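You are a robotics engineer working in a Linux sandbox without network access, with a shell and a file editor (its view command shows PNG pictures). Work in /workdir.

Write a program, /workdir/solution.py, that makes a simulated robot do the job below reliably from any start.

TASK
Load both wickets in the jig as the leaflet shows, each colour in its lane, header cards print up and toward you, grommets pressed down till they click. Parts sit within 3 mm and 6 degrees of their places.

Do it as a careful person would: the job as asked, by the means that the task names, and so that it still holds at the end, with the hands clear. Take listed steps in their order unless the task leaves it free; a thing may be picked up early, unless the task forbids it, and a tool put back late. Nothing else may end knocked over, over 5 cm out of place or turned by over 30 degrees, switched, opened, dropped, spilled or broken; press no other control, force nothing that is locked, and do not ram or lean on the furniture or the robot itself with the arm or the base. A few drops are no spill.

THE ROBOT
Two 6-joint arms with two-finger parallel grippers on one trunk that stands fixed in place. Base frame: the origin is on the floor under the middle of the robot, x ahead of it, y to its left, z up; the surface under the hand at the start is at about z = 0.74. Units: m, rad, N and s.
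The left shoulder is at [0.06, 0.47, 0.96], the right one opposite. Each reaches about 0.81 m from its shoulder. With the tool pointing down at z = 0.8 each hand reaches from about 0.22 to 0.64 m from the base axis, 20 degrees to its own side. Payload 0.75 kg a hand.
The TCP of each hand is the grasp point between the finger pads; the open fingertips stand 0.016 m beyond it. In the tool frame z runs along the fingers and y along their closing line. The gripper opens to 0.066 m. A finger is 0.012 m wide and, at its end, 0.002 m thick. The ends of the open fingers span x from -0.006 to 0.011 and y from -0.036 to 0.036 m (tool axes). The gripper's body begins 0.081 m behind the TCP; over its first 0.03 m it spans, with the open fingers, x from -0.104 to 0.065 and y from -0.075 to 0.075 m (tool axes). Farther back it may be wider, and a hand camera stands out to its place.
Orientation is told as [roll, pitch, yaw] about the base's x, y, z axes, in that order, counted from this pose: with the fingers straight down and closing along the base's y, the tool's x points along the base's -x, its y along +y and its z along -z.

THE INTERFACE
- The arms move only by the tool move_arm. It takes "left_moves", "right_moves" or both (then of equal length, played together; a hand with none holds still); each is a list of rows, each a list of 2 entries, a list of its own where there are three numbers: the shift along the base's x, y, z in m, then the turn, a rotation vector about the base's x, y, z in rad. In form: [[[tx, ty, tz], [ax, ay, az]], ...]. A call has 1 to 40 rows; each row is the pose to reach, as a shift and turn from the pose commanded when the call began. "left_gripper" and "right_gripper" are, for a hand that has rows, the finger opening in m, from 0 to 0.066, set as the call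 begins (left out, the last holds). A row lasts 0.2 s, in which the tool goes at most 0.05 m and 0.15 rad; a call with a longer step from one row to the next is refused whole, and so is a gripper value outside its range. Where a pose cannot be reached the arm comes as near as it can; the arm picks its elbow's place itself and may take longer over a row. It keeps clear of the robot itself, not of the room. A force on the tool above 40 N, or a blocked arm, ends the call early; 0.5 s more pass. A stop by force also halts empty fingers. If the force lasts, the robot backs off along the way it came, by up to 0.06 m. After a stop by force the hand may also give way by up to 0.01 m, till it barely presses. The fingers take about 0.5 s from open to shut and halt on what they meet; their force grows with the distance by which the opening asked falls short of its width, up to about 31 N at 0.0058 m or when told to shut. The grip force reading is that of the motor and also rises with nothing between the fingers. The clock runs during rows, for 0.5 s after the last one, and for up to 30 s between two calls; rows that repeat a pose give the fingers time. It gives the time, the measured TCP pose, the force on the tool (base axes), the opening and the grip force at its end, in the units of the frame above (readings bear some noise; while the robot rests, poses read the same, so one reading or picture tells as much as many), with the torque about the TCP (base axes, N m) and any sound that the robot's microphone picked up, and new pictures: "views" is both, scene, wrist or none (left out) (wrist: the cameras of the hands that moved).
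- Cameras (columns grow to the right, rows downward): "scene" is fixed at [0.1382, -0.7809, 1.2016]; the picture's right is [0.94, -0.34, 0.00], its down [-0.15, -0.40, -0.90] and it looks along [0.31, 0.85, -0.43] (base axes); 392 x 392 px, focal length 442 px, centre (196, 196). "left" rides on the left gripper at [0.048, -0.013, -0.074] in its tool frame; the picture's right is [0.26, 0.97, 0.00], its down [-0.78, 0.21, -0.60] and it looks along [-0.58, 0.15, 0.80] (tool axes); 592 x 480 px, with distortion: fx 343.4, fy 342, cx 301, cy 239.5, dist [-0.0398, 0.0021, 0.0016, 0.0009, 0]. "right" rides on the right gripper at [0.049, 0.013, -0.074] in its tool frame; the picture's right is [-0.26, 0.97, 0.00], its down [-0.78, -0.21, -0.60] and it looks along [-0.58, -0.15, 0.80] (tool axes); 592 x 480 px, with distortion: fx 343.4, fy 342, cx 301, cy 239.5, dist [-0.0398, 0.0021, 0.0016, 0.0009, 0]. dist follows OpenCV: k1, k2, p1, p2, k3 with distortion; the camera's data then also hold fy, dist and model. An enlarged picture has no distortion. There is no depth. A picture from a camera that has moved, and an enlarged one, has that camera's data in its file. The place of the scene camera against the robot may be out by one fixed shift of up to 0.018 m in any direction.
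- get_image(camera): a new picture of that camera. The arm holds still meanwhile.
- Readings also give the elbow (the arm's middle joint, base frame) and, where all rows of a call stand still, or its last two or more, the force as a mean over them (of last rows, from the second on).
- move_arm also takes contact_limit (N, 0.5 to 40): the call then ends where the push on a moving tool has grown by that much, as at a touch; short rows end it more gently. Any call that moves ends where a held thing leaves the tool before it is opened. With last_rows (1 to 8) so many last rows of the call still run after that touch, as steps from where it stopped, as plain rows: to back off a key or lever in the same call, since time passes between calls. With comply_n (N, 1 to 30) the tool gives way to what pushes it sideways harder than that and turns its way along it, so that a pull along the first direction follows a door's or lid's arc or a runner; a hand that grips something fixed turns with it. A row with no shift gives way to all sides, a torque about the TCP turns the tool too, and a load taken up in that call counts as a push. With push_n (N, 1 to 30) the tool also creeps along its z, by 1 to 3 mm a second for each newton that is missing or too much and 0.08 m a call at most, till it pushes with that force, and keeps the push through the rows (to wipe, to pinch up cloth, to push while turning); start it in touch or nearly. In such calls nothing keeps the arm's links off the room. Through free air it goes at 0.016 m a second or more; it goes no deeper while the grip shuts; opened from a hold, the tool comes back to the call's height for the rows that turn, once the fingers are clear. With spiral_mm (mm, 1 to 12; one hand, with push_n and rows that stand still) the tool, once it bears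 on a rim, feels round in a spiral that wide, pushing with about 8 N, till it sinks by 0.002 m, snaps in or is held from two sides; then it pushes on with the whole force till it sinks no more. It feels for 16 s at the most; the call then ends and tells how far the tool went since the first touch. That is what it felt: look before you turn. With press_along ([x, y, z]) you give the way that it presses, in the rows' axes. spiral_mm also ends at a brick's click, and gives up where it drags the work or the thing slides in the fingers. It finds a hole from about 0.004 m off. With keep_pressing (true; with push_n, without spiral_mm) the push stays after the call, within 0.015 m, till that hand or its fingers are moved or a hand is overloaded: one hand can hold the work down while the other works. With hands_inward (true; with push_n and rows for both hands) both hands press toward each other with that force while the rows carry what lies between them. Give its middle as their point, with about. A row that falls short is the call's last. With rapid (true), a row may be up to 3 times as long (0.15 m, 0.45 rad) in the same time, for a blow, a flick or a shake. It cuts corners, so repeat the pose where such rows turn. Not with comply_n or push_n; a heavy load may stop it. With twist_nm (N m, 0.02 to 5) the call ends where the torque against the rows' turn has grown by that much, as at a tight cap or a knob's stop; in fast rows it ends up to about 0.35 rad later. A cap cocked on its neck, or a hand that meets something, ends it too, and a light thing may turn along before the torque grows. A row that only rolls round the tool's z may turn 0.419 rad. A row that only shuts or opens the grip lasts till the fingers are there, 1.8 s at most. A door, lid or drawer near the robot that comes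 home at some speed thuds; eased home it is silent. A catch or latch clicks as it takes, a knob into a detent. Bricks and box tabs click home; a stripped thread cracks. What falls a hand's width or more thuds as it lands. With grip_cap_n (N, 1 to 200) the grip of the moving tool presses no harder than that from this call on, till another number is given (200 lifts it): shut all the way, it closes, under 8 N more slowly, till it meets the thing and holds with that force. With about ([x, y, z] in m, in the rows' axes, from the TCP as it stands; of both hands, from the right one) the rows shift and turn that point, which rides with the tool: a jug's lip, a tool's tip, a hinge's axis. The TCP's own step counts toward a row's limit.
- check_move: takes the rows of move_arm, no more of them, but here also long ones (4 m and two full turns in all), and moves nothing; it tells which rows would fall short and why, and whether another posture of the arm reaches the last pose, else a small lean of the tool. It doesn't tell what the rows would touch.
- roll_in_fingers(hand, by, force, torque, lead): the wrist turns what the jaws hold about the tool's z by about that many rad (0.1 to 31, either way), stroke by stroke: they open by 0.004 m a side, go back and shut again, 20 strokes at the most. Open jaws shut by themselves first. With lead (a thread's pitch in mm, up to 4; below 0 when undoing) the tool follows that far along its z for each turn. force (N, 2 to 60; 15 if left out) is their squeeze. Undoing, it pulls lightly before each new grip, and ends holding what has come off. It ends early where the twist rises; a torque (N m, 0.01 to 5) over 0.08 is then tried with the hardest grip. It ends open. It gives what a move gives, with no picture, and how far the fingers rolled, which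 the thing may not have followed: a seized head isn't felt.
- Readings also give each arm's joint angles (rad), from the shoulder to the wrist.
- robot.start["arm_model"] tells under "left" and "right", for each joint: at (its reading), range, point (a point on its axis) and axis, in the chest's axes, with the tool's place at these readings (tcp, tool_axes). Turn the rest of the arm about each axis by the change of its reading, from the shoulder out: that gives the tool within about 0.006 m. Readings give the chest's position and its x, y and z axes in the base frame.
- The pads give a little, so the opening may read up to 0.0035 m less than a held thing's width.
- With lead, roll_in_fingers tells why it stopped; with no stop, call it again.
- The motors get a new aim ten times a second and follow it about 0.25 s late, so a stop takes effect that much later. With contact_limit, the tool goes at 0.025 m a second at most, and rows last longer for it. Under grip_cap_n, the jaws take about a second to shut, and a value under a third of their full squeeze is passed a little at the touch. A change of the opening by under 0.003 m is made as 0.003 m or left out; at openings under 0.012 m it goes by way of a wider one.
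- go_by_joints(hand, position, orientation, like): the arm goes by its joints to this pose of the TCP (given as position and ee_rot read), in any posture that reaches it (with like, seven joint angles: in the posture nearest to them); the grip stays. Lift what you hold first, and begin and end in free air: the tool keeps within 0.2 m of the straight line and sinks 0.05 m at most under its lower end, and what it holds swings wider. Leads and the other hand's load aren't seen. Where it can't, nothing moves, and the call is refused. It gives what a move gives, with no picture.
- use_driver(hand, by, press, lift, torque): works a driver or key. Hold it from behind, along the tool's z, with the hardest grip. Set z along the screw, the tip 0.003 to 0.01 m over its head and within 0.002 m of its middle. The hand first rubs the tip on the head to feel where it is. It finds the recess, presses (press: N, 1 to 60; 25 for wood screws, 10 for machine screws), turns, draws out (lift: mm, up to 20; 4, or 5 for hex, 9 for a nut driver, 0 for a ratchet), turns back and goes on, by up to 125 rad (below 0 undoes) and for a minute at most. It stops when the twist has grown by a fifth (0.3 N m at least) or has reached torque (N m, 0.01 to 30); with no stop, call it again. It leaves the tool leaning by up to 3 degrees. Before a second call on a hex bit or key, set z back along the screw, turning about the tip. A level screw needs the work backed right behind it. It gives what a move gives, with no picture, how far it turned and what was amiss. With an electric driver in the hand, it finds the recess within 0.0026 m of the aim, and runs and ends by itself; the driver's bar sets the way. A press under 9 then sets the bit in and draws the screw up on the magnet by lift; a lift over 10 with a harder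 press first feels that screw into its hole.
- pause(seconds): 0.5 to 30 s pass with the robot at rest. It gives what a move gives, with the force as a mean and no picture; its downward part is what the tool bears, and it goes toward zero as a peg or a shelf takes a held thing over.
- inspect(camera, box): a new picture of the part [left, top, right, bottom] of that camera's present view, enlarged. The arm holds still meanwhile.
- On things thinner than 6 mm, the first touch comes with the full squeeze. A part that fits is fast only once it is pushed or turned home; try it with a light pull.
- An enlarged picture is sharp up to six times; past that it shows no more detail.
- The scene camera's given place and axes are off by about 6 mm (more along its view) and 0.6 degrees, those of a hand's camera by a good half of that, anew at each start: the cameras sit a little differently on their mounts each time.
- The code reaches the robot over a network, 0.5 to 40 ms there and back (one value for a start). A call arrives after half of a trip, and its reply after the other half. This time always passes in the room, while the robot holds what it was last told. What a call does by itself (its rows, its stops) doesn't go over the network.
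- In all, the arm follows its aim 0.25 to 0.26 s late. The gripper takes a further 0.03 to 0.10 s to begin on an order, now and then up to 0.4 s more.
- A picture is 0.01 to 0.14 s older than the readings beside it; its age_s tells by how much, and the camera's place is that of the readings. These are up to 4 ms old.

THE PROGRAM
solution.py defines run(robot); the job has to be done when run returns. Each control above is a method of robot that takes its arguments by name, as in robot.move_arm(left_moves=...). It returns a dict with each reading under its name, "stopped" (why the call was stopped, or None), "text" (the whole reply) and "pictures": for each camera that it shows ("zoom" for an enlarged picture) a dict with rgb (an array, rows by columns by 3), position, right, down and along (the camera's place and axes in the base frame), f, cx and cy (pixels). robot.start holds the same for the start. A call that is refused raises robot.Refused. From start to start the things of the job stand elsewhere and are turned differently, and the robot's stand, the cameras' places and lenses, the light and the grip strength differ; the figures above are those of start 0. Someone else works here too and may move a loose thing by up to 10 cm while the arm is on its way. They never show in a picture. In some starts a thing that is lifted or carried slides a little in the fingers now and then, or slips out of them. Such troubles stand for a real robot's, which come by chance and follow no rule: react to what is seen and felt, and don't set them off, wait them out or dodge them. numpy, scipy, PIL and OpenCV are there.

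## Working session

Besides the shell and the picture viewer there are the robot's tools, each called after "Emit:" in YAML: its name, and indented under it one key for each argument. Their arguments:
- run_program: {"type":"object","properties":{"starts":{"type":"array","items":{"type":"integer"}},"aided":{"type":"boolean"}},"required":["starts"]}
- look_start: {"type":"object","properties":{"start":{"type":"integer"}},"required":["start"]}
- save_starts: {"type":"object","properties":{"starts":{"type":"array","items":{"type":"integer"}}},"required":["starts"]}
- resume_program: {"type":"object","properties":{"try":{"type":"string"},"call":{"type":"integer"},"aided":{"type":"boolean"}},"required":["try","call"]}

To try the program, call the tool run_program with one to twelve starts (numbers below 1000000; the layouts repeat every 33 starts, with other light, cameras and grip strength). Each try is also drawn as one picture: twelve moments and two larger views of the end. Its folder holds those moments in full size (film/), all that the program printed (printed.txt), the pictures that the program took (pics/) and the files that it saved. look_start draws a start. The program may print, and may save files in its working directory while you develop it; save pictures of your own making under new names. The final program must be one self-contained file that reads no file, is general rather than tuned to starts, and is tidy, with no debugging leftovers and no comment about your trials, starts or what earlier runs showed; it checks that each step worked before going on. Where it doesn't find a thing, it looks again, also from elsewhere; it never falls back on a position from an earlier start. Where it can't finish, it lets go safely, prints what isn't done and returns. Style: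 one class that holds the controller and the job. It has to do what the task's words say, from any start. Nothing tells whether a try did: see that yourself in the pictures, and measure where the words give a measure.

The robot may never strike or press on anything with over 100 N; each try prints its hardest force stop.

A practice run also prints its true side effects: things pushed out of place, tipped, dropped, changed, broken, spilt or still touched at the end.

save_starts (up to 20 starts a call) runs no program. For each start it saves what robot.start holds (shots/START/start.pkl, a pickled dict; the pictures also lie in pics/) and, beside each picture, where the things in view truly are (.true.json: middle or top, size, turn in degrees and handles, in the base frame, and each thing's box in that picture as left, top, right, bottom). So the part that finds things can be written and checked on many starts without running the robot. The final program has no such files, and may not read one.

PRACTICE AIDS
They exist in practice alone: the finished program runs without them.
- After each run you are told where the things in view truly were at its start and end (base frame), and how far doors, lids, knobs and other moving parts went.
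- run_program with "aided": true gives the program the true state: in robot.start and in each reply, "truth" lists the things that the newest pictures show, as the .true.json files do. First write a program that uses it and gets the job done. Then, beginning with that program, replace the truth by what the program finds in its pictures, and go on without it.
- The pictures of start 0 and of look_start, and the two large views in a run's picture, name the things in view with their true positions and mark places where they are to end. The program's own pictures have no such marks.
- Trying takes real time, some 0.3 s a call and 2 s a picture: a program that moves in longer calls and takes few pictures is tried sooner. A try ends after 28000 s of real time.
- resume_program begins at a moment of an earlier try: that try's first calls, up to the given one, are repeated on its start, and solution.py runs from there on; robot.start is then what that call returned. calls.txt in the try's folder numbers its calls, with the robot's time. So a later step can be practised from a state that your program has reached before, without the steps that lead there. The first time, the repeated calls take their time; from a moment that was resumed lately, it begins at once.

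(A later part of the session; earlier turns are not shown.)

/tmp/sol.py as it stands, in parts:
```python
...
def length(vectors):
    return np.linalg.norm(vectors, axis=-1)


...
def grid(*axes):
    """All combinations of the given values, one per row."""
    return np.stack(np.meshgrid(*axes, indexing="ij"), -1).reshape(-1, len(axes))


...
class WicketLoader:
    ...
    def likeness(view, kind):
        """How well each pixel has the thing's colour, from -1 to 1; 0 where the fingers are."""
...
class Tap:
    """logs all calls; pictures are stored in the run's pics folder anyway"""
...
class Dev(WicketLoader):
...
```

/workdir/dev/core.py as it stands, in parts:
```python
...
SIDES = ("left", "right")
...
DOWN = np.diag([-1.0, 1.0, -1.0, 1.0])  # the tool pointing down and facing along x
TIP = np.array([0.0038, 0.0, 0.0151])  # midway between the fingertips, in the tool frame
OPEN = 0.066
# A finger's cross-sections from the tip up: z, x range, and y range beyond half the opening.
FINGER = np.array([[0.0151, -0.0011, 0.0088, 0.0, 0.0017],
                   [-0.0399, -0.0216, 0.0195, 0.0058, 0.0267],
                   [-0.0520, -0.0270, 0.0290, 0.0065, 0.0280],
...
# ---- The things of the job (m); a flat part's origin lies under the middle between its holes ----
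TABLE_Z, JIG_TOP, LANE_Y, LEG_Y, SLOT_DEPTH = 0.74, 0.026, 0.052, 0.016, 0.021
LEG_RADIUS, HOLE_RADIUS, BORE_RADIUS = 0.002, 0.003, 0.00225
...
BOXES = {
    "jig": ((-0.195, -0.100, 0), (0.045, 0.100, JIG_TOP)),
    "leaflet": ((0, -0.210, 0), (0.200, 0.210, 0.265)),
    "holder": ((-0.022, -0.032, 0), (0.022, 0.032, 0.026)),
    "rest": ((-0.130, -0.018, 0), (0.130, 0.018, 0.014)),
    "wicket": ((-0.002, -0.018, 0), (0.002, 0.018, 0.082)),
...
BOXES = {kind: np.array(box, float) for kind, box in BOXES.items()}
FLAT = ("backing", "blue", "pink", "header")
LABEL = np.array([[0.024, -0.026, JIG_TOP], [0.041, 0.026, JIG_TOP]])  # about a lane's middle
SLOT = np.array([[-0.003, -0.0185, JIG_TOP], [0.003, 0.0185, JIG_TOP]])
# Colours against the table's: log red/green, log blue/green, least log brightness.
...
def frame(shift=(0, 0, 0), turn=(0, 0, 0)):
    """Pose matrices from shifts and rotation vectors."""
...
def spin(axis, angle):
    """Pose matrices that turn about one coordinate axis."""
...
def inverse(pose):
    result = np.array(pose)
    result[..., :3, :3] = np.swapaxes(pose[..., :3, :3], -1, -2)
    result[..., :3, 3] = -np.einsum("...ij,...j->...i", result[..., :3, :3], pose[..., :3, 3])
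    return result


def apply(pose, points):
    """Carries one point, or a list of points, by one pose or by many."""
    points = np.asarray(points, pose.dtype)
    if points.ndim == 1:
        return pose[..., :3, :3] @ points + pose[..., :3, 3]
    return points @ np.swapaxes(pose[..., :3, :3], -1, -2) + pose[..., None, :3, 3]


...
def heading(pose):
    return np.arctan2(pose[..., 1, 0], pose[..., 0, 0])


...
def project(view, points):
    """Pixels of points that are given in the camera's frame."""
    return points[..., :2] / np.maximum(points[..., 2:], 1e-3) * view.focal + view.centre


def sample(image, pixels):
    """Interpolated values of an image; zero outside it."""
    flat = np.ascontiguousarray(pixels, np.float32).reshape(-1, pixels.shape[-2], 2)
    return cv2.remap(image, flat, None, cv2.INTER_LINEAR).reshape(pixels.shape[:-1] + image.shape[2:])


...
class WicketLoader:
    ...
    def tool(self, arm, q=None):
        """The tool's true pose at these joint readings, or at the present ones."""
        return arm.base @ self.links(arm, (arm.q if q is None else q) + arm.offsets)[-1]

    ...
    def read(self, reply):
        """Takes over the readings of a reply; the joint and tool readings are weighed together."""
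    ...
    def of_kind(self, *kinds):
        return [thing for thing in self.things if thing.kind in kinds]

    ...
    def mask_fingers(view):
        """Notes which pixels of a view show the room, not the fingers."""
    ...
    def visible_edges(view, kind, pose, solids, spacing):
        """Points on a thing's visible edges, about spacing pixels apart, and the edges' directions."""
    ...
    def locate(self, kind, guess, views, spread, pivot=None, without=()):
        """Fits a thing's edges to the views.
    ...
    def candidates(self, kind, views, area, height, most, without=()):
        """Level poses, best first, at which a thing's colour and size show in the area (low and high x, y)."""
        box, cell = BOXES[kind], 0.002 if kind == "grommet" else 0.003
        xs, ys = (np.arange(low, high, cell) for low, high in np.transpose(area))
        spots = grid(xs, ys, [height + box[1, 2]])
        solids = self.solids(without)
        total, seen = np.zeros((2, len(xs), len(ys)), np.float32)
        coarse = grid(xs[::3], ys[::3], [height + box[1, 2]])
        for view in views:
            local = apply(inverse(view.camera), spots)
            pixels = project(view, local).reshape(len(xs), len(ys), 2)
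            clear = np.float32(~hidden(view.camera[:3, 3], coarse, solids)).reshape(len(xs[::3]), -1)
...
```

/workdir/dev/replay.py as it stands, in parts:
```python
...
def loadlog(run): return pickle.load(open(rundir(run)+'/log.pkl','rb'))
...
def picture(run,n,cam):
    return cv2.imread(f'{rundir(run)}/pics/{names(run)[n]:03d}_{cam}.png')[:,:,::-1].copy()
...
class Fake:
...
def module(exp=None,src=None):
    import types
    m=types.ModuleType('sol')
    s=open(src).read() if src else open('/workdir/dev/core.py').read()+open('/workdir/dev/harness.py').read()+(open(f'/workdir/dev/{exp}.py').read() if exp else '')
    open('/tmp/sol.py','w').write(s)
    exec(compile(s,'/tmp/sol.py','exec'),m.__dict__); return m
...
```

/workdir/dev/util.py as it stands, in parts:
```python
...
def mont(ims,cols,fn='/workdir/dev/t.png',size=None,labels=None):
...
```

```bash
cd /workdir && cat dev/harness.py dev/replay.py dev/e1.py dev/build.py
```

```text
# ======================= DEV HARNESS =======================
import pickle, time, traceback, sys
np.set_printoptions(precision=4, suppress=True, linewidth=200)
class Tap:
    """logs all calls; pictures are stored in the run's pics folder anyway"""
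    def __init__(s, robot):
        s._r = robot; s.start = robot.start; s.Refused = robot.Refused; s.log = [('start', {}, s.strip(robot.start))]
    def strip(s, r):
        d = dict(r); d['pictures'] = {k: {a: b for a, b in p.items() if a != 'rgb'} for k, p in r.get('pictures', {}).items()}
        return d
    def __getattr__(s, name):
        f = getattr(s._r, name)
        def g(**k):
            try: r = f(**k)
            except s.Refused as e:
                s.log.append((name, k, {'refused': str(e)})); print('REFUSED', name, e); raise
            s.log.append((name, k, s.strip(r)))
            if r.get('stopped'): print('  [%d] STOPPED' % (len(s.log) - 1), r['stopped'])
            return r
        return g
def draw(view, kind, pose, solids=np.zeros((0, 6, 4)), im=None, col=(0, 255, 0)):
    if im is None: im = np.ascontiguousarray(np.clip(view.image * (0.6 + 0.4 * view.free[..., None]), 0, 255).astype('u1'))
    P, D = WicketLoader.visible_edges(view, kind, pose, solids, 5)
    for u in project(view, apply(inverse(view.camera) @ pose, P)):
        if abs(u).max() < 2000: cv2.circle(im, (int(u[0] + .5), int(u[1] + .5)), 0, col, -1)
    return im
class Dev(WicketLoader):
    verbose = True
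    fits = None
    def n(s): return len(s.robot.log) - 1
    def look(s, arm):
        v = super().look(arm); v.n = s.n(); return v
    def locate(s, kind, guess, views, spread, *a, **k):
        t = time.time(); f = super().locate(kind, guess, views, spread, *a, **k)
        if s.fits is None: s.fits = []
        s.fits.append(dict(kind=kind, guess=guess, pose=f.pose, support=f.support, views=[(v.n, v.arm.side, v.camera.copy(), v.focal, v.centre) for v in views]))
        if s.verbose:
            d = twist(inverse(guess) @ f.pose)
            print('  [%d] fit#%d %s v%d sup %.2f n %d col %.2f d %s %s (%.1fs)' % (s.n(), len(s.fits) - 1, kind, len(views), f.support, f.count, f.colour, (d[:3] * 1e3).round(1), np.degrees(d[3:]).round(1), time.time() - t))
        return f
def run(robot):
    tap = Tap(robot); job = Dev(tap); t = time.time()
    try: experiment(job)
    except Exception: print(traceback.format_exc())
    print('calls', len(tap.log), 'real %.0f s' % (time.time() - t), 'robot %.0f s' % job.reply['time_s'])
    if type(robot).__name__ != 'Fake':
        pickle.dump(dict(log=tap.log, fits=job.fits, extra=getattr(job, 'extra', None)), open('log.pkl', 'wb'))
    return job
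import pickle, glob, sys, cv2, numpy as np
sys.path.insert(0,'/workdir/dev')
from util import mont
def rundir(run): return glob.glob(f'/workdir/runs/{run}')[0]
import functools, os
@functools.cache
def loadlog(run): return pickle.load(open(rundir(run)+'/log.pkl','rb'))
@functools.cache
def names(run):
    files=sorted({int(os.path.basename(f).split('_')[0]) for f in glob.glob(rundir(run)+'/pics/*.png')})
    ns=[i for i,l in enumerate(loadlog(run)['log']) if l[2].get('pictures')]
    assert len(ns)==len(files),(len(ns),len(files))
    return dict(zip(ns,files))
def picture(run,n,cam):
    return cv2.imread(f'{rundir(run)}/pics/{names(run)[n]:03d}_{cam}.png')[:,:,::-1].copy()
def reply(run,log,n):
    r=dict(log[n][2]); r['pictures']={k:dict(p,rgb=picture(run,n,k)) for k,p in r.get('pictures',{}).items()}; return r
class End(BaseException): pass
class Fake:
    offline=True
    class Refused(Exception): pass
    def __init__(s,run,stop=None):
        s.run=run; s.log=loadlog(run)['log']; s.i=0; s.start=reply(run,s.log,0); s.stop=stop or len(s.log)-1
    def __getattr__(s,name):
        def g(**k):
            s.i+=1
            if s.i>s.stop or s.log[s.i][0]!=name: raise End(f'end at {s.i} {name}')
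            if 'refused' in s.log[s.i][2]: raise s.Refused(s.log[s.i][2]['refused'])
            return reply(s.run,s.log,s.i)
        return g
def module(exp=None,src=None):
    import types
    m=types.ModuleType('sol')
    s=open(src).read() if src else open('/workdir/dev/core.py').read()+open('/workdir/dev/harness.py').read()+(open(f'/workdir/dev/{exp}.py').read() if exp else '')
    open('/tmp/sol.py','w').write(s)
    exec(compile(s,'/tmp/sol.py','exec'),m.__dict__); return m
def showfits(m,run,idx,cols=3,size=None,crop=None,fn='/workdir/dev/t.png',guess=False):
    D=loadlog(run); st=reply(run,D['log'],0); arms={s:m.WicketLoader.describe_arm(s,st) for s in m.SIDES}; ims=[];lab=[]
    for i in idx:
        f=D['fits'][i]
        for n,side,cam,focal,centre in f['views'][-2:]:
            im=cv2.remap(picture(run,n,side),*arms[side].rectify,cv2.INTER_CUBIC); v=m.Record(camera=cam,focal=focal,centre=centre)
            z=1
            if crop:
                c=m.project(v,m.apply(m.inverse(cam)@f['pose'],crop[1] if len(crop)>1 else m.BOXES[f['kind']].mean(0))); z=400/crop[0]
                M=np.array([[z,0,200-z*c[0]],[0,z,200-z*c[1]]]); im=cv2.warpAffine(im,M,(400,400),flags=cv2.INTER_CUBIC); v.focal=focal*z; v.centre=centre*z+M[:,2]
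            if guess: m.draw(v,f['kind'],f['guess'],im=im,col=(255,255,0))
            ims.append(m.draw(v,f['kind'],f['pose'],im=im)); lab.append('#%d [%d] %s %.2f'%(i,n,f['kind'],f['support']))
    mont(ims,cols,fn=fn,size=size,labels=lab)
def experiment(job):
    job.verbose=False
    for arm in job.arms:
        job.anchor(arm)
    job.extra={'views':[]}
    for arm in job.arms:
        views=job.prepare_arm(arm)
        E=np.array([twist(inverse((job.tool(arm,s.q) if s.of_jig else np.eye(4))@arm.mount@s.seen)@s.seat) for s in arm.sightings])*1e3
        print(arm.side,len(E),'jig',twist(inverse(arm.base))[[0,1,2,5]],'finger',E[0].round(1),'rms',np.sqrt((E[1:]**2).mean(0)).round(2),'minsup %.2f'%min(f['support'] for f in job.fits))
        views+=job.overview(arm)
        job.extra['views']+=[(v.n,arm.side,v.q,v.opening) for v in views]
    job.extra['arms']=[{k:v for k,v in vars(a).items() if k!='rectify'} for a in job.arms]
import sys
s=open('/workdir/dev/core.py').read()
if len(sys.argv)>1: s+=open('/workdir/dev/harness.py').read()+open(f'/workdir/dev/{sys.argv[1]}.py').read()
compile(s,'solution.py','exec'); open('/workdir/solution.py','w').write(s); print('built',len(s.splitlines()),'lines')
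```

View /workdir/start0/pics/000_scene.png

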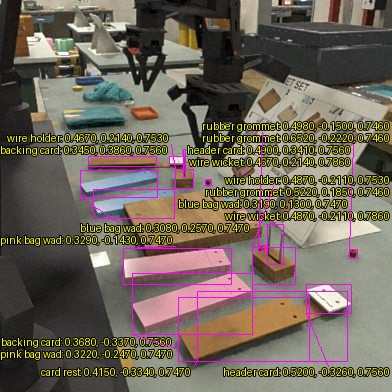

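```bash
cd /workdir && cat dev/stats.py dev/util.py; python dev/stats.py | cut -c1-260 | head -40; python - <<'E'
import sys; sys.path.insert(0,'dev')
from replay import *
D=loadlog('014_start3')
import json
print(json.dumps(D['log'][0][2]['truth'])[:2500])
E
```

```text
import json, numpy as np
names=set()
for s in range(33):
    T={}
    for c in ['scene','left','right']:
        for t in json.load(open(f'shots/{s}/pics/000_{c}.true.json'))['things']:
            T[(t['name'],tuple(t['centre']))]=t
    out=[]
    for n in ['wire wicket','backing card','header card','blue bag wad','pink bag wad','rubber grommet']:
        out.append(n.split()[0][:4]+':'+' '.join('(%d,%d%s)'%(t['centre'][0]*1000,t['centre'][1]*1000,'' if 'gro' in n else ',%d'%((t['yaw']+90+180)%360-180)) for k,t in T.items() if k[0]==n))
    print(s,' '.join(out))
    names|={(k[0],tuple(t['size']),tuple(t['foot_top_z']),t['tilt']) for k,t in T.items()}
for n in sorted(names): print(n)
import pickle, numpy as np, cv2
np.set_printoptions(precision=4,suppress=True,linewidth=200)
def load(run,n='log.pkl'):
    import glob
    return pickle.load(open(glob.glob(f'/workdir/runs/{run}*/{n}')[0],'rb'))
def mont(ims,cols,fn='/workdir/dev/t.png',size=None,labels=None):
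    if size is None: size=(ims[0].shape[1],ims[0].shape[0])
    out=[]
    for i,im in enumerate(ims):
        if im.ndim==2: im=np.dstack([im]*3)
        im=np.ascontiguousarray(im.astype(np.uint8))
        s=min(size[0]/im.shape[1],size[1]/im.shape[0])
        im=cv2.resize(im,(int(im.shape[1]*s+.01),int(im.shape[0]*s+.01)),interpolation=cv2.INTER_AREA if s<1 else cv2.INTER_CUBIC)
        im=cv2.copyMakeBorder(im,0,max(0,size[1]-im.shape[0]),0,max(0,size[0]-im.shape[1]),0)[:size[1],:size[0]]
        im=np.ascontiguousarray(im)
        if labels is not None: cv2.putText(im,str(labels[i]),(4,16),0,0.5,(255,255,0),1,cv2.LINE_AA)
        out.append(im)
    while len(out)%cols: out.append(out[0]*0)
    cv2.imwrite(fn,np.vstack([np.hstack(out[i:i+cols]) for i in range(0,len(out),cols)])[:,:,::-1])
def scatter(x,y,c=None,size=(320,260),title='',lim=None):
    x=np.array(x,float);y=np.array(y,float); im=np.full((size[1],size[0],3),255,'u1')
    lx=abs(x).max()*1.05+1e-9; ly=lim or abs(y).max()*1.05+1e-9
    cv2.line(im,(0,size[1]//2),(size[0],size[1]//2),(180,)*3); cv2.line(im,(size[0]//2,0),(size[0]//2,size[1]),(180,)*3)
    cols=[(255,0,0),(0,0,255),(0,160,0),(0,0,0)]
    for i in range(len(x)): cv2.circle(im,(int((x[i]/lx+1)/2*size[0]),int((1-y[i]/ly)/2*size[1])),2,cols[c[i] if c is not None else 0],-1)
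    cv2.putText(im,f'{title} x{lx:.3g} y{ly:.3g}',(2,12),0,.45,(0,0,0),1,cv2.LINE_AA); cv2.rectangle(im,(0,0),(size[0]-1,size[1]-1),(0,0,0))
    return im
0 wire:(467,214,-16) (487,-211,9) back:(345,386,-17) (368,-337,4) head:(490,341,-17) (520,-326,4) blue:(319,130,2) (308,257,9) pink:(329,-143,-8) (322,-247,7) rubb:(522,185) (652,-222) (498,-150)
1 wire:(534,247,18) (553,-55,20) back:(369,451,-4) (318,-259,-27) head:(521,440,-4) (453,-328,-27) blue:(372,236,3) (337,360,4) pink:(309,-48,-1) (298,-130,0) rubb:(599,387) (347,516) (496,-45)
2 wire:(487,237,0) back:(342,458,3) (323,-245,9) head:(494,467,3) (473,-221,9) blue:(585,117,-92) (282,279,22) pink:(343,-61,9) (328,-150,-1) rubb:(609,344) (658,-130) (565,-159)
3 wire:(503,382,-31) (553,-7,11) back:(330,531,14) (418,-251,18) head:(477,567,14) (563,-204,18) blue:(356,308,-1) (349,386,3) pink:(310,-8,2) (369,-105,5) rubb:(585,220) (571,334) (256,56) (577,79)
4 wire:(469,63,-11) (454,-239,7) back:(348,245,0) (323,-445,13) head:(500,245,0) (471,-411,13) blue:(307,74,5) (342,170,2) pink:(309,-290,22) (596,-491,107) rubb:(529,152) (517,-318)
5 wire:(522,161,-23) (485,-228,-6) back:(350,383,-17) (407,-375,-16) head:(495,338,-17) (554,-416,-16) blue:(326,154,-4) (310,252,1) pink:(336,-175,6) (334,-257,1) rubb:(564,40) (619,231) (541,-283) (542,-193)
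6 wire:(497,269,-3) (589,-57,18) back:(348,445,0) (329,-290,-5) head:(500,445,0) (480,-303,-5) blue:(291,265,-15) (309,369,-1) pink:(310,-72,3) (362,-151,1) rubb:(398,561) (489,500) (595,126) (574,-150)
7 wire:(608,182,10) (591,-99,11) back:(346,412,-2) (376,-288,-1) head:(498,406,-2) (528,-290,-1) blue:(420,208,-6) (421,305,-6) pink:(414,-118,-2) (449,-205,3) rubb:(603,344) (395,496) (592,-165) (495,-363)
8 wire:(553,186,6) (574,-158,-13) back:(388,317,18) (366,-371,-16) head:(533,363,18) (512,-413,-16) blue:(379,180,4) (415,472,-170) pink:(360,-142,-11) (476,-265,1) rubb:(609,-49) (672,282) (598,-289) (627,49)
9 wire:(500,193,3) (538,-209,19) back:(430,306,0) (354,-440,14) head:(582,305,0) (501,-402,14) blue:(398,115,0) (359,206,-10) pink:(389,-220,-177) (379,-314,-1) rubb:(618,88) (546,61) (539,-329)
10 wire:(540,253,31) (578,-119,-8) back:(406,412,1) (388,-341,4) head:(558,414,1) (539,-330,4) blue:(345,206,-14) (362,309,-3) pink:(358,-131,1) (401,-215,3) rubb:(552,470) (632,-301)
11 wire:(590,179,12) back:(449,428,9) (348,-295,0) head:(599,453,9) (500,-295,0) blue:(337,224,-174) (332,319,1) pink:(363,-129,-2) (374,-217,0) rubb:(551,293) (621,27) (482,-357)
12 wire:(568,196,-33) (614,-189,-2) back:(463,360,4) (398,-345,0) head:(615,372,4) (550,-345,0) blue:(378,155,-16) (422,255,1) pink:(402,-151,-16) (418,-264,-2) rubb:(460,434) (544,-420) (599,-120)
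13 wire:(515,308,-28) back:(342,484,-3) (348,-195,0) head:(494,475,-3) (500,-195,0) blue:(329,304,-2) (341,400,-1) pink:(380,-17,174) (368,-112,-3) rubb:(469,372) (344,557) (349,-270) (489,-83)
14 wire:(579,366,-9) (560,9,-6) back:(406,481,-9) (452,-184,4) head:(556,458,-9) (604,-174,4) blue:(403,305,-1) (380,386,5) pink:(415,-12,-7) (414,-98,1) rubb:(525,312) (289,-128) (619,50)
15 wire:(540,186,29) (507,-226,12) back:(344,397,-9) (480,-351,-7) head:(494,373,-9) (631,-369,-7) blue:(344,152,-16) (351,263,6) pink:(313,-164,-6) (365,-261,2) rubb:(547,114) (703,316) (621,-96) (576,-180)
16 wire:(484,156,29) (634,-117,-25) back:(524,347,-2) (386,-351,2) head:(676,342,-2) (538,-346,2) blue:(371,202,78) (549,459,-168) pink:(350,-169,-9) (399,-268,-2) rubb:(626,-22) (645,118) (600,-295) (431,-435)
17 wire:(536,250,7) back:(403,479,-6) (354,-244,3) head:(554,462,-6) (506,-235,3) blue:(343,281,-3) (295,368,-4) pink:(369,-62,0) (310,-142,-4) rubb:(571,361) (318,-361) (631,-98)
18 wire:(589,222,-18) (552,-109,-14) back:(364,446,-1) (472,-270,5) head:(516,445,-1) (623,-256,5) blue:(296,274,-2) (440,352,179) pink:(372,-63,-169) (337,-169,3) rubb:(378,506) (300,549) (498,-197)
19 wire:(484,152,-20) (548,-256,-3) back:(314,282,1) (409,-386,-3) head:(466,285,1) (560,-393,-3) blue:(337,120,-175) (338,204,-1) pink:(360,-184,2) (320,-289,-7) rubb:(323,347) (519,304) (426,-464) (593,-15)
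20 wire:(562,149,8) (502,-217,-9) back:(355,308,-6) (341,-409,-11) head:(506,293,-6) (490,-439,-11) blue:(340,110,-3) (409,212,4) pink:(317,-223,2) (359,-309,7) rubb:(564,46) (570,9)
21 wire:(555,306,-16) (574,-59,2) back:(354,540,-9) (481,-206,7) head:(504,517,-9) (632,-188,7) blue:(393,301,-11) (346,411,-6) pink:(403,14,-6) (425,-89,-14) rubb:(572,386) (609,411) (586,211) (431,-291)
22 wire:(572,256,12) (623,-86,24) back:(396,458,-2) (398,-245,0) head:(548,453,-2) (550,-245,0) blue:(408,236,-4) (385,350,165) pink:(400,-58,8) (431,-161,4) rubb:(538,323) (463,516) (642,-328)
23 wire:(523,208,14) (562,-152,15) back:(398,395,0) (374,-294,4) head:(550,395,0) (526,-283,4) blue:(355,192,-9) (369,309,2) pink:(385,-86,-3) (389,-195,13) rubb:(587,311) (587,-86) (597,-226)
24 wire:(538,314,-27) (448,-53,-2) back:(313,467,5) (379,-280,3) head:(465,480,5) (530,-272,3) blue:(339,274,4) (346,364,6) pink:(297,-45,-1) (347,-144,2) rubb:(553,120) (578,-209) (470,-123)
25 wire:(491,-282,31) back:(370,336,7) (298,-411,-3) head:(521,355,7) (450,-419,-3) blue:(305,88,-5) (381,187,-10) pink:(334,-218,5) (450,-506,179) rubb:(498,107) (549,-24) (521,-413)
26 wire:(518,191,-19) (528,-143,-9) back:(438,399,3) (312,-332,-13) head:(590,408,3) (460,-367,-13) blue:(375,213,169) (368,313,-1) pink:(307,-92,-3) (376,-172,0) rubb:(548,334) (321,471) (247,116) (590,-169)
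27 wire:(534,319,32) back:(303,454,-5) (367,-259,-4) head:(454,441,-5) (519,-268,-4) blue:(305,269,2) (343,357,4) pink:(330,-65,11) (347,-169,-2) rubb:(551,104) (626,-170) (351,-328)
28 wire:(562,247,5) (547,-92,11) back:(290,453,2) (348,-245,0) head:(442,458,2) (500,-245,0) blue:(296,255,5) (417,370,0) pink:(335,-61,-4) (351,-167,-4) rubb:(587,393) (615,-250) (237,-280)
29 wire:(595,194,20) back:(347,447,4) (311,-272,-3) head:(499,456,4) (463,-279,-3) blue:(339,246,-11) (328,348,3) pink:(376,-56,-5) (316,-156,8) rubb:(561,86) (467,-337) (519,-256)
30 wire:(523,255,18) (558,-70,-6) back:(364,487,-13) (383,-240,4) head:(512,454,-13) (535,-230,4) blue:(360,243,9) (405,355,1) pink:(416,-53,2) (389,-148,-2) rubb:(577,272) (542,-338) (395,-325)
31 wire:(601,227,8) (617,-3,14) back:(353,457,8) (378,-257,-11) head:(504,478,8) (527,-287,-11) blue:(368,256,4) (329,358,6) pink:(328,-57,6) (323,-163,2) rubb:(429,573) (454,343) (586,124) (466,-112)
32 wire:(583,371,15) (583,-62,-1) back:(407,521,-5) (383,-194,0) head:(535,-195,0) blue:(286,254,86) (405,405,3) pink:(377,-307,-25) (406,-95,14) rubb:(481,323) (617,300) (499,-307) (610,90)
('backing card', (0.056, 0.186, 0.004), (0.754, 0.758), 0)
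('blue bag wad', (0.056, 0.186, 0.014), (0.74, 0.754), 0)
('card rest', (0.036, 0.26, 0.014), (0.74, 0.754), 0)
('header card', (0.056, 0.042, 0.004), (0.754, 0.758), 0)
('leaflet', (0.42, 0.193, 0.265), (0.74, 1.005), 0)
('pink bag wad', (0.056, 0.186, 0.014), (0.74, 0.754), 0)
('rubber grommet', (0.014, 0.013, 0.012), (0.74, 0.752), 0)
[{"name": "wire wicket", "centre": [0.503, 0.382, 0.786], "size": [0.036, 0.004, 0.082], "yaw": -121.0, "tilt": 0, "foot_top_z": [0.745, 0.827]}, {"name": "backing card", "centre": [0.33, 0.531, 0.756], "size": [0.056, 0.186, 0.004], "yaw": -76.0, "tilt": 0, "foot_top_z": [0.754, 0.758]}, {"name": "blue bag wad", "centre": [0.356, 0.308, 0.747], "size": [0.056, 0.186, 0.014], "yaw": -91.0, "tilt": 0, "foot_top_z": [0.74, 0.754]}, {"name": "blue bag wad", "centre": [0.349, 0.386, 0.747], "size": [0.056, 0.186, 0.014], "yaw": -87.0, "tilt": 0, "foot_top_z": [0.74, 0.754]}, {"name": "header card", "centre": [0.477, 0.567, 0.756], "size": [0.056, 0.042, 0.004], "yaw": -76.0, "tilt": 0, "foot_top_z": [0.754, 0.758]}, {"name": "wire wicket", "centre": [0.553, -0.007, 0.786], "size": [0.036, 0.004, 0.082], "yaw": -79.0, "tilt": 0, "foot_top_z": [0.745, 0.827]}, {"name": "backing card", "centre": [0.418, -0.251, 0.756], "size": [0.056, 0.186, 0.004], "yaw": -72.0, "tilt": 0, "foot_top_z": [0.754, 0.758]}, {"name": "pink bag wad", "centre": [0.31, -0.008, 0.747], "size": [0.056, 0.186, 0.014], "yaw": -88.0, "tilt": 0, "foot_top_z": [0.74, 0.754]}, {"name": "pink bag wad", "centre": [0.369, -0.105, 0.747], "size": [0.056, 0.186, 0.014], "yaw": -85.0, "tilt": 0, "foot_top_z": [0.74, 0.754]}, {"name": "header card", "centre": [0.563, -0.204, 0.756], "size": [0.056, 0.042, 0.004], "yaw": -72.0, "tilt": 0, "foot_top_z": [0.754, 0.758]}, {"name": "rubber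 grommet", "centre": [0.585, 0.22, 0.746], "size": [0.014, 0.013, 0.012], "yaw": 131.0, "tilt": 0, "foot_top_z": [0.74, 0.752]}, {"name": "rubber grommet", "centre": [0.571, 0.334, 0.746], "size": [0.014, 0.013, 0.012], "yaw": 93.0, "tilt": 0, "foot_top_z": [0.74, 0.752]}, {"name": "rubber grommet", "centre": [0.256, 0.056, 0.746], "size": [0.014, 0.013, 0.012], "yaw": 33.0, "tilt": 0, "foot_top_z": [0.74, 0.752]}, {"name": "rubber grommet", "centre": [0.577, 0.079, 0.746], "size": [0.014, 0.013, 0.012], "yaw": 29.0, "tilt": 0, "foot_top_z": [0.74, 0.752]}, {"name": "wire holder", "centre": [0.503, 0.382, 0.753], "size": [0.064, 0.044, 0.026], "yaw": -121.0, "tilt": 0, "foot_top_z": [0.74, 0.766]}, {"name": "wire holder", "centre": [0.553, -0.007, 0.753], "size": [0.064, 0.044, 0.026], "yaw": -79.0, "tilt": 0, "foot_top_z": [0.74, 0.766]}]
```

```bash
cd /workdir && python - <<'E'
import re
s=open('dev/core.py').read()
s=s.replace('''FINGER = np.array([[0.0151, -0.0011, 0.0088, 0.0, 0.0017],
                   [-0.0399, -0.0216, 0.0195, 0.0058, 0.0267],''','''FINGER = np.array([[0.0151, -0.0013, 0.0085, 0.0, 0.0019],
                   [-0.0399, -0.0207, 0.0196, 0.0051, 0.0254],''')
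s=s.replace("TIP = np.array([0.0038,","TIP = np.array([0.0036,")
s=s.replace("TABLE_Z, JIG_TOP, LANE_Y, LEG_Y, SLOT_DEPTH = 0.74, 0.026, 0.052, 0.016, 0.021","TABLE_Z, JIG_TOP, REST_TOP, SLOT_FLOOR, LANE_Y, LEG_Y = 0.74, 0.026, 0.014, 0.005, 0.052, 0.016")
s=s.replace("(0.130, 0.018, 0.014)","(0.130, 0.018, REST_TOP)")
s=s.replace("SLOT = np.array([[-0.003, -0.0185, JIG_TOP], [0.003, 0.0185, JIG_TOP]])","SLOT = np.array([[-0.00275, -0.0184, JIG_TOP], [0.00275, 0.0184, JIG_TOP]])")
s=s.replace('''        box, cell = BOXES[kind], 0.002 if kind == "grommet" else 0.003
''','''        box = BOXES[kind] * ((0.06, 1, 0) if kind == "leaflet" else 1)  # the leaflet is known by its foot
        cell = 0.002 if kind == "grommet" else 0.003
''')
s+='''
    # ---------------------------------------------------------------- survey

    def exposure(self, view, kind, pose, solids):
        """The number of a thing's edge points that a view shows, less those that it cuts off."""
        local = apply(inverse(view.camera) @ pose, self.visible_edges(view, kind, pose, solids, 12)[0])
        shown = sample(view.free, project(view, local)[None])[0] * (local[:, 2] > 0.02) if len(local) else np.zeros(1)
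        return shown.sum() * shown.mean() ** 2

    def recognise(self, kind, guess, views, doubt, without=()):
        """Fits a level thing, either way round, to the view that shows it best. None unless it fits well."""
        solids = self.solids(without)
        view = max(views, key=lambda view: self.exposure(view, kind, guess, solids))
        middle = frame(BOXES[kind].mean(0))
        ways = [guess, guess @ middle @ spin(2, np.pi) @ inverse(middle)][:1 + (kind in FLAT)]
        turn = {"grommet": 1e-4, "holder": 25 * doubt, "header": 25 * doubt}.get(kind, 8 * doubt)
        fits = [self.locate(kind, way, [view], (doubt, doubt, 0.0015, 0.005, 0.005, turn), without=without) for way in ways]
        fit = max(fits, key=lambda fit: fit.support * fit.count)
        convincing = fit.support > 0.55 and fit.count > 20 and (fit.colour > 0.4 or kind in ("leaflet", "wicket"))
        return fit if convincing else None

    def occupied(self, kind, pose):
        """Whether the middle of a thing at this pose lies in a known thing."""
        solids = self.solids()
        return bool(((solids[..., :3] @ apply(pose, BOXES[kind].mean(0)) + solids[..., 3]).max(-1) < 0.001).any())

    def missing(self):
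        """The kinds of which too few things are known."""
        return [kind for kind, count in COUNTS.items() if len(self.of_kind(kind)) < count]

    def survey(self, views, area=TABLE):
        """Adds the missing things that show in the views."""
        for kind in self.missing():
            heights = (REST_TOP, 0) if kind in ("backing", "header") else (0,)
            guesses = [guess for height in heights for guess in self.candidates(kind, views, area, height, COUNTS[kind] + 2)]
            fits = [self.recognise(kind, guess, views, 0.012 if kind == "leaflet" else 0.004)
                    for guess in guesses if not self.occupied(kind, guess)]
            for fit in sorted(filter(None, fits), key=lambda fit: -fit.support):
                if kind in self.missing() and not self.occupied(kind, fit.pose):
                    self.things.append(Record(kind=kind, pose=fit.pose))
'''
s=s.replace('''FLAT = (''','''COUNTS = {"leaflet": 1, "blue": 2, "pink": 2, "backing": 2, "header": 2, "holder": 2, "grommet": 4}
TABLE = np.array([[-0.42, -0.72], [0.32, 0.66]])  # where things are looked for
FLAT = (''')
open('dev/core.py','w').write(s)
E
cat > dev/t4.py <<'E'
import sys,time; sys.path.insert(0,'/workdir/dev')
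from replay import *
m=module('e1'); np.set_printoptions(precision=1,suppress=True)
NAMES={'wire wicket':'wicket','backing card':'backing','header card':'header','blue bag wad':'blue','pink bag wad':'pink','rubber grommet':'grommet','wire holder':'holder','card rest':'rest','leaflet':'leaflet'}
def setup(run):
    D=loadlog(run); job=m.Dev(m.Tap(Fake(run))); job.verbose=False
    for a,d in zip(job.arms,D['extra']['arms']):
        for k,v in d.items():
            if k!='sightings': setattr(a,k,v)
    job.things=[m.Record(kind='jig',pose=np.eye(4))]; views=[]
    for n,side,q,op in D['extra']['views']:
        a=job.arms[m.SIDES.index(side)]
        im=cv2.remap(picture(run,n,side).astype('f4'),*a.rectify,cv2.INTER_CUBIC,borderMode=cv2.BORDER_REPLICATE)
        v=m.Record(arm=a,q=q,opening=op,image=cv2.GaussianBlur(im,(0,0),.7),focal=a.focal,centre=a.centre,camera=job.tool(a,q)@a.mount,n=n); job.mask_fingers(v); views.append(v)
    T={}
    for l in D['log']:
        for t in l[2].get('truth',[]) or []: T[(NAMES.get(t['name'],t['name']),tuple(t['centre']))]=t
    return job,views,T
def compare(job,T):
    B=m.inverse(job.arms[0].base); out=[]; used=set()
    for th in job.things[1:]:
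        c=m.apply(B@th.pose,m.BOXES[th.kind].mean(0)); cand=[(np.linalg.norm(c-k[1]),k) for k in T if k[0]==th.kind]
        if not cand: out.append('%s ??'%th.kind); continue
        d,k=min(cand); used.add(k); dy=(np.degrees(m.heading(B@th.pose))-(T[k]['yaw']+90)+180)%360-180
        out.append('%s %.0f%s'%(th.kind[:4],d*1e3,'' if th.kind=='grommet' else '/%.0f'%dy))
    print('  ',', '.join(out),'| MISSED',[k for k in T if k not in used and k[0] not in('wicket','rest')], job.missing())
if __name__=='__main__':
  for s in sys.argv[1:]:
    run='014_start'+s; job,views,T=setup(run); t=time.time(); job.survey(views)
    print(run,len(views),'%.0fs'%(time.time()-t),[ (k[1],T[k]['yaw']) for k in T if k[0]=='leaflet'], (m.inverse(job.arms[0].base)[:2,3]*1e3)); compare(job,T)
    import collections; d=collections.defaultdict(list)
    for f in job.fits: d[f['kind']].append('%.2f'%f['support'])
    print('  ',{k:' '.join(v) for k,v in d.items()})
E
python dev/t4.py 3 4 16 2 9 32; nproc
```

```text
014_start3 30 12s [((0.733, 0.172, 0.873), -96.0)] [483.3 145.2]
   leaf 23/-1, blue 7/-0, blue 7/-1, pink 3/-1, pink 3/-1, back 8/-1, back 6/-1, head 8/-1, head 9/-1, hold 8/-0, hold 5/-0, grom 7, grom 8, grom 4, grom 7 | MISSED [] []
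   {'leaflet': '0.86 0.29 0.51', 'blue': '0.80 0.60 0.98 0.80', 'pink': '0.99 0.81 0.87 0.73 0.16 0.17 0.26 0.33', 'backing': '0.97 0.76 0.99 0.80 0.75 0.68 0.72 0.66', 'header': '0.89 0.65 0.99 0.71 0.41 0.49 0.30 0.51 0.84 0.56 0.79 0.58 0.28 0.31 0.13 0.12', 'holder': '0.99 0.86', 'grommet': '0.94 0.96 0.94 0.96'}
014_start4 30 11s [((0.725, -0.068, 0.873), -82.0)] [ 472.  -106.2]
   leaf 9/-1, blue 6/-1, blue 8/-1, pink 14/-1, pink 11/-1, back 13/-1, back 6/-1, head 7/-1, head 14/-1, hold 9/-1, hold 11/-1, grom 8, grom 8, grom 11, grom 13 | MISSED [('folded teal t-shirt', (0.347, 0.76, 0.771)), ('folded teal t-shirt', (0.35, 0.764, 0.75)), ('orange dish', (0.535, 0.785, 0.751))] []
   {'leaflet': '0.62 0.65 1.00', 'blue': '0.91 0.73 0.99 0.78 0.11 0.11 0.23 0.17', 'pink': '0.80 0.58 0.67 0.92', 'backing': '1.00 0.80 1.00 0.76 0.49 0.55 0.60 0.52 0.55 0.50', 'header': '0.92 0.52 0.92 0.53 0.33 0.66 0.73 0.40 0.71 0.36 0.23 0.23 0.21 0.21', 'holder': '0.84 0.97', 'grommet': '1.00 0.92 0.94 0.86 0.52 0.72'}
014_start16 30 11s [((0.801, 0.006, 0.873), -86.0)] [524.3  -4.4]
   leaf 546/-95, blue 5/-1, pink 8/-1, pink 10/-1, back 10/-1, back 5/-1, head 11/-1, head 6/-1, hold 5/-1, hold 9/-1, grom 11, grom 8, grom 10, grom 10 | MISSED [('blue', (0.549, 0.459, 0.747)), ('folded teal t-shirt', (0.397, 0.86, 0.771)), ('folded teal t-shirt', (0.4, 0.864, 0.75))] ['blue']
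   {'leaflet': '1.00 0.79 0.78', 'blue': '0.80 0.61', 'pink': '1.00 0.76 0.90 0.70 0.21 0.13 0.22 0.15', 'backing': '1.00 0.76 0.85 0.65 0.72 0.53 0.70 0.63 0.58 0.53 0.41 0.33', 'header': '0.87 0.60 1.00 0.64 0.45 0.48 0.19 0.19 0.50 0.53 0.26 0.44 0.20 0.20 0.39 0.38', 'holder': '0.96 0.94', 'grommet': '0.76 0.92 0.86 0.70'}
014_start2 30 11s [((0.752, 0.153, 0.873), -88.0)] [474.   98.4]
   leaf 7/0, blue 4/-0, blue 6/-1, pink 7/-1, pink 7/0, back 3/-0, back 7/-0, head 4/-0, head 8/-0, hold 5/-0, hold 7/-0, grom 9, grom 6, grom 7, grom 8 | MISSED [] []
   {'leaflet': '0.93 0.54 0.51', 'blue': '1.00 0.80 0.76 0.96', 'pink': '0.80 0.64 1.00 0.80 0.26 0.28 0.21 0.20', 'backing': '0.99 0.81 1.00 0.74 0.69 0.50 0.65 0.56', 'header': '0.86 0.48 1.00 0.71 0.45 0.39 0.32 0.26 0.65 0.42 0.83 0.52 0.22 0.22 0.19 0.30', 'holder': '0.99 0.88', 'grommet': '0.96 0.94 0.90 0.92 0.00'}
014_start9 30 12s [((0.8, -0.133, 0.873), -91.0)] [544.3 -45.5]
   leaf 630/1, blue 15/-0, blue 14/0, pink 17/1, pink 17/0, back 15/-0, back 21/-0, head 19/1, head 13/-0, hold 17/1, hold 13/1, grom 15, grom 17, grom 17, grom 15 | MISSED [('backing', (0.354, -0.44, 0.756)), ('folded teal t-shirt', (0.397, 0.81, 0.771)), ('folded teal t-shirt', (0.4, 0.814, 0.75))] []
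   {'leaflet': '0.57 0.64 0.58', 'blue': '0.85 0.65 0.99 0.75 0.25 0.18 0.15 0.17', 'pink': '0.65 0.80 0.98 0.92 0.36 0.30 0.21 0.34', 'backing': '0.99 0.79 0.65 0.76 0.31 0.27 0.79 0.72 0.46 0.56 0.38 0.38', 'header': '1.00 0.66 0.97 0.65 0.37 0.53 0.41 0.53 0.76 0.49 0.43 0.46 0.39 0.56 0.41 0.61', 'holder': '1.00 0.97', 'grommet': '0.88 0.78 0.78 0.86'}
014_start32 30 11s [((0.776, 0.126, 0.873), -84.0)] [530.8 151. ]
   leaf 9/0, blue 1/-0, pink 2/0, pink 1/-0, back 2/-0, back 2/-0, hold 2/-0, hold 1/-0, grom 1, grom 3, grom 1 | MISSED [('blue', (0.405, 0.405, 0.747)), ('header', (0.535, -0.195, 0.756)), ('grommet', (0.499, -0.307, 0.746)), ('header', (0.558, 0.507, 0.756))] ['blue', 'header', 'grommet']
   {'leaflet': '0.96 0.96 0.27', 'blue': '1.00 0.88 0.95 0.76', 'pink': '0.74 0.55 0.93 0.74', 'backing': '1.00 0.76 0.99 0.80 0.68 0.59 0.82 0.75', 'header': '0.30 0.54 0.29 0.38 0.25 0.44 0.22 0.48 0.33 0.33 0.27 0.24 0.18 0.12 0.13 0.16', 'holder': '0.99 0.96', 'grommet': '0.70 0.92 0.65 0.54'}
2
```

```bash
cd /workdir && cat > dev/t5.py <<'E'
from t4 import *
def ortho(job,views,z,area=((-0.42,-0.72),(0.32,0.66)),cell=0.002):
    xs,ys=(np.arange(a,b,cell) for a,b in np.transpose(area)); S=m.grid(xs,ys,[z]); best=np.zeros((len(xs),len(ys))); im=np.zeros((len(xs),len(ys),3))
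    for v in views:
        L=m.apply(m.inverse(v.camera),S); P=m.project(v,L).reshape(len(xs),len(ys),2)
        w=m.sample(v.free,P)*(1/m.length(L)).reshape(best.shape); k=w>best; im[k]=m.sample(v.image,P)[k]; best=np.maximum(best,w)
    return np.clip(im,0,255)[::-1,::-1].astype('u1').copy()
if __name__=='__main__':
    ims=[]
    for s in sys.argv[1:]:
        job,views,T=setup('014_start'+s); ims.append(ortho(job,[v for i,v in enumerate(views) if i%15>=9],0.014)); print([np.exp(a.table_colour) for a in job.arms])
    mont(ims,1)
E
cd dev && python t5.py 32 9
```

```text
[array([160.9, 168.2, 155.7], dtype=float32), array([164.9, 175.6, 162.5], dtype=float32)]
[array([129.5, 138.5, 132.4], dtype=float32), array([143.2, 147.2, 138.6], dtype=float32)]
```

View /workdir/dev/t.png

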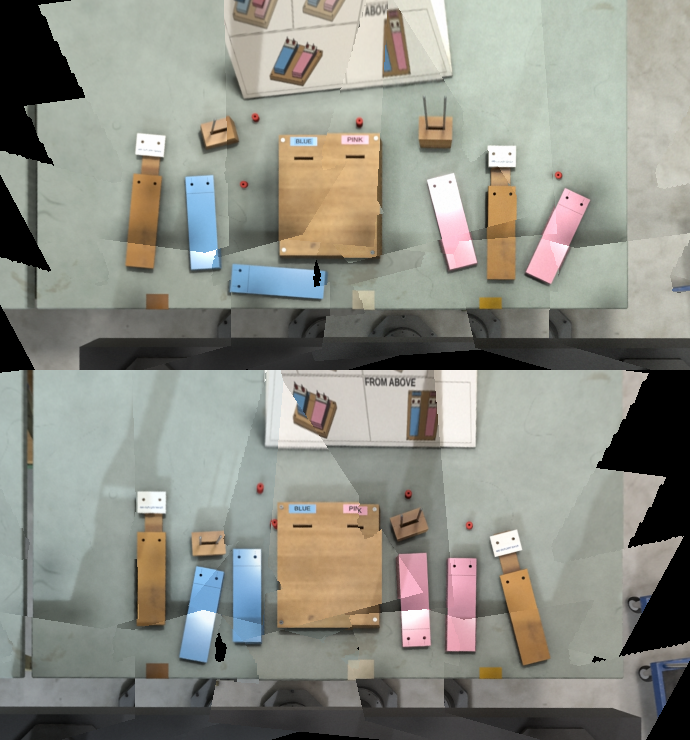

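```bash
cd /workdir/dev && cat > t6.py <<'E'
from t4 import *
np.set_printoptions(precision=2,suppress=True,linewidth=200)
for s in ['32','9','16']:
    job,views,T=setup('014_start'+s); B=job.arms[0].base
    print(s)
    for k,t in T.items():
        if k[0] not in ('header','grommet') and not (k[0]=='blue' and s=='32'): continue
        if k[0]=='grommet' and s!='32': continue
        pose=B@m.frame(k[1],(0,0,np.radians(t['yaw']+90)))@m.frame(-m.BOXES[k[0]].mean(0))
        if s!='32':
            f=job.recognise(k[0],pose,views,0.01)
            if f is None: print('none'); continue
            pose=f.pose
        out=[]
        for v in sorted(views,key=lambda v:-job.exposure(v,k[0],pose,job.solids()))[:4]:
            lo,hi=m.BOXES[k[0]]; P=m.project(v,m.apply(m.inverse(v.camera)@pose,lo+m.grid(np.linspace(.2,.8,5),np.linspace(.2,.8,5),[1])*(hi-lo)))
            c=np.median(np.log(m.sample(v.image,P[None])[0]+4)-v.arm.table_colour,0)
            out.append('e%.0f(%.2f %.2f %.2f) L%.2f'%(job.exposure(v,k[0],pose,job.solids()),c[0]-c[1],c[2]-c[1],c[1],m.sample(job.likeness(v,k[0]),P[None]).mean()))
        print(' ',k[0],*out)
E
python t6.py
```

```text
32
  blue e75(-0.26 0.27 0.09) L0.90 e41(-0.30 0.28 -0.01) L0.72 e23(-0.31 0.28 0.04) L1.00 e14(-0.27 0.27 0.13) L0.76
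  blue e68(0.04 0.08 0.43) L-0.91 e60(-0.32 0.29 0.04) L1.00 e53(-0.30 0.28 0.07) L0.91 e46(-0.31 0.28 0.12) L0.97
  header e53(0.06 0.08 0.38) L0.22 e52(0.06 0.08 0.38) L0.14 e50(0.04 0.07 0.43) L0.27 e47(0.07 0.06 0.38) L0.28
  grommet e50(0.96 -0.04 -0.85) L0.83 e50(0.97 -0.04 -0.81) L0.87 e50(0.98 -0.05 -0.71) L0.86 e50(0.98 -0.03 -0.91) L0.85
  grommet e50(0.97 -0.05 -0.75) L0.88 e50(0.98 -0.05 -0.90) L0.78 e50(0.94 -0.04 -0.89) L0.80 e50(0.98 -0.04 -0.86) L0.88
  grommet e50(0.83 -0.04 -0.69) L0.88 e50(0.87 -0.04 -0.61) L0.78 e50(0.91 -0.02 -0.77) L0.85 e50(0.90 -0.03 -0.66) L0.83
  grommet e50(0.85 -0.02 -0.71) L0.89 e50(0.92 -0.02 -0.75) L0.87 e50(0.89 -0.02 -0.69) L0.77 e50(0.89 -0.04 -0.71) L0.82
  header e56(0.04 0.08 0.43) L0.09 e50(0.04 0.07 0.43) L0.07 e46(0.06 0.08 0.38) L0.28 e46(0.06 0.08 0.38) L0.32
9
  header e56(0.05 0.03 0.58) L0.64 e50(0.06 0.02 0.48) L0.75 e50(0.05 0.04 0.58) L0.55 e47(0.05 0.03 0.49) L0.82
  header e56(0.04 0.03 0.55) L0.52 e50(0.06 0.02 0.41) L0.73 e50(0.03 0.04 0.56) L0.47 e50(0.04 0.04 0.50) L0.56
16
  header e53(0.08 0.02 0.49) L0.83 e49(0.07 0.01 0.38) L0.91 e36(0.08 0.01 0.43) L0.77 e25(0.08 0.01 0.56) L0.74
  header e52(0.07 0.03 0.53) L0.75 e50(0.07 0.03 0.56) L0.89 e50(0.07 0.03 0.59) L0.81 e47(0.08 0.04 0.66) L0.74
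```

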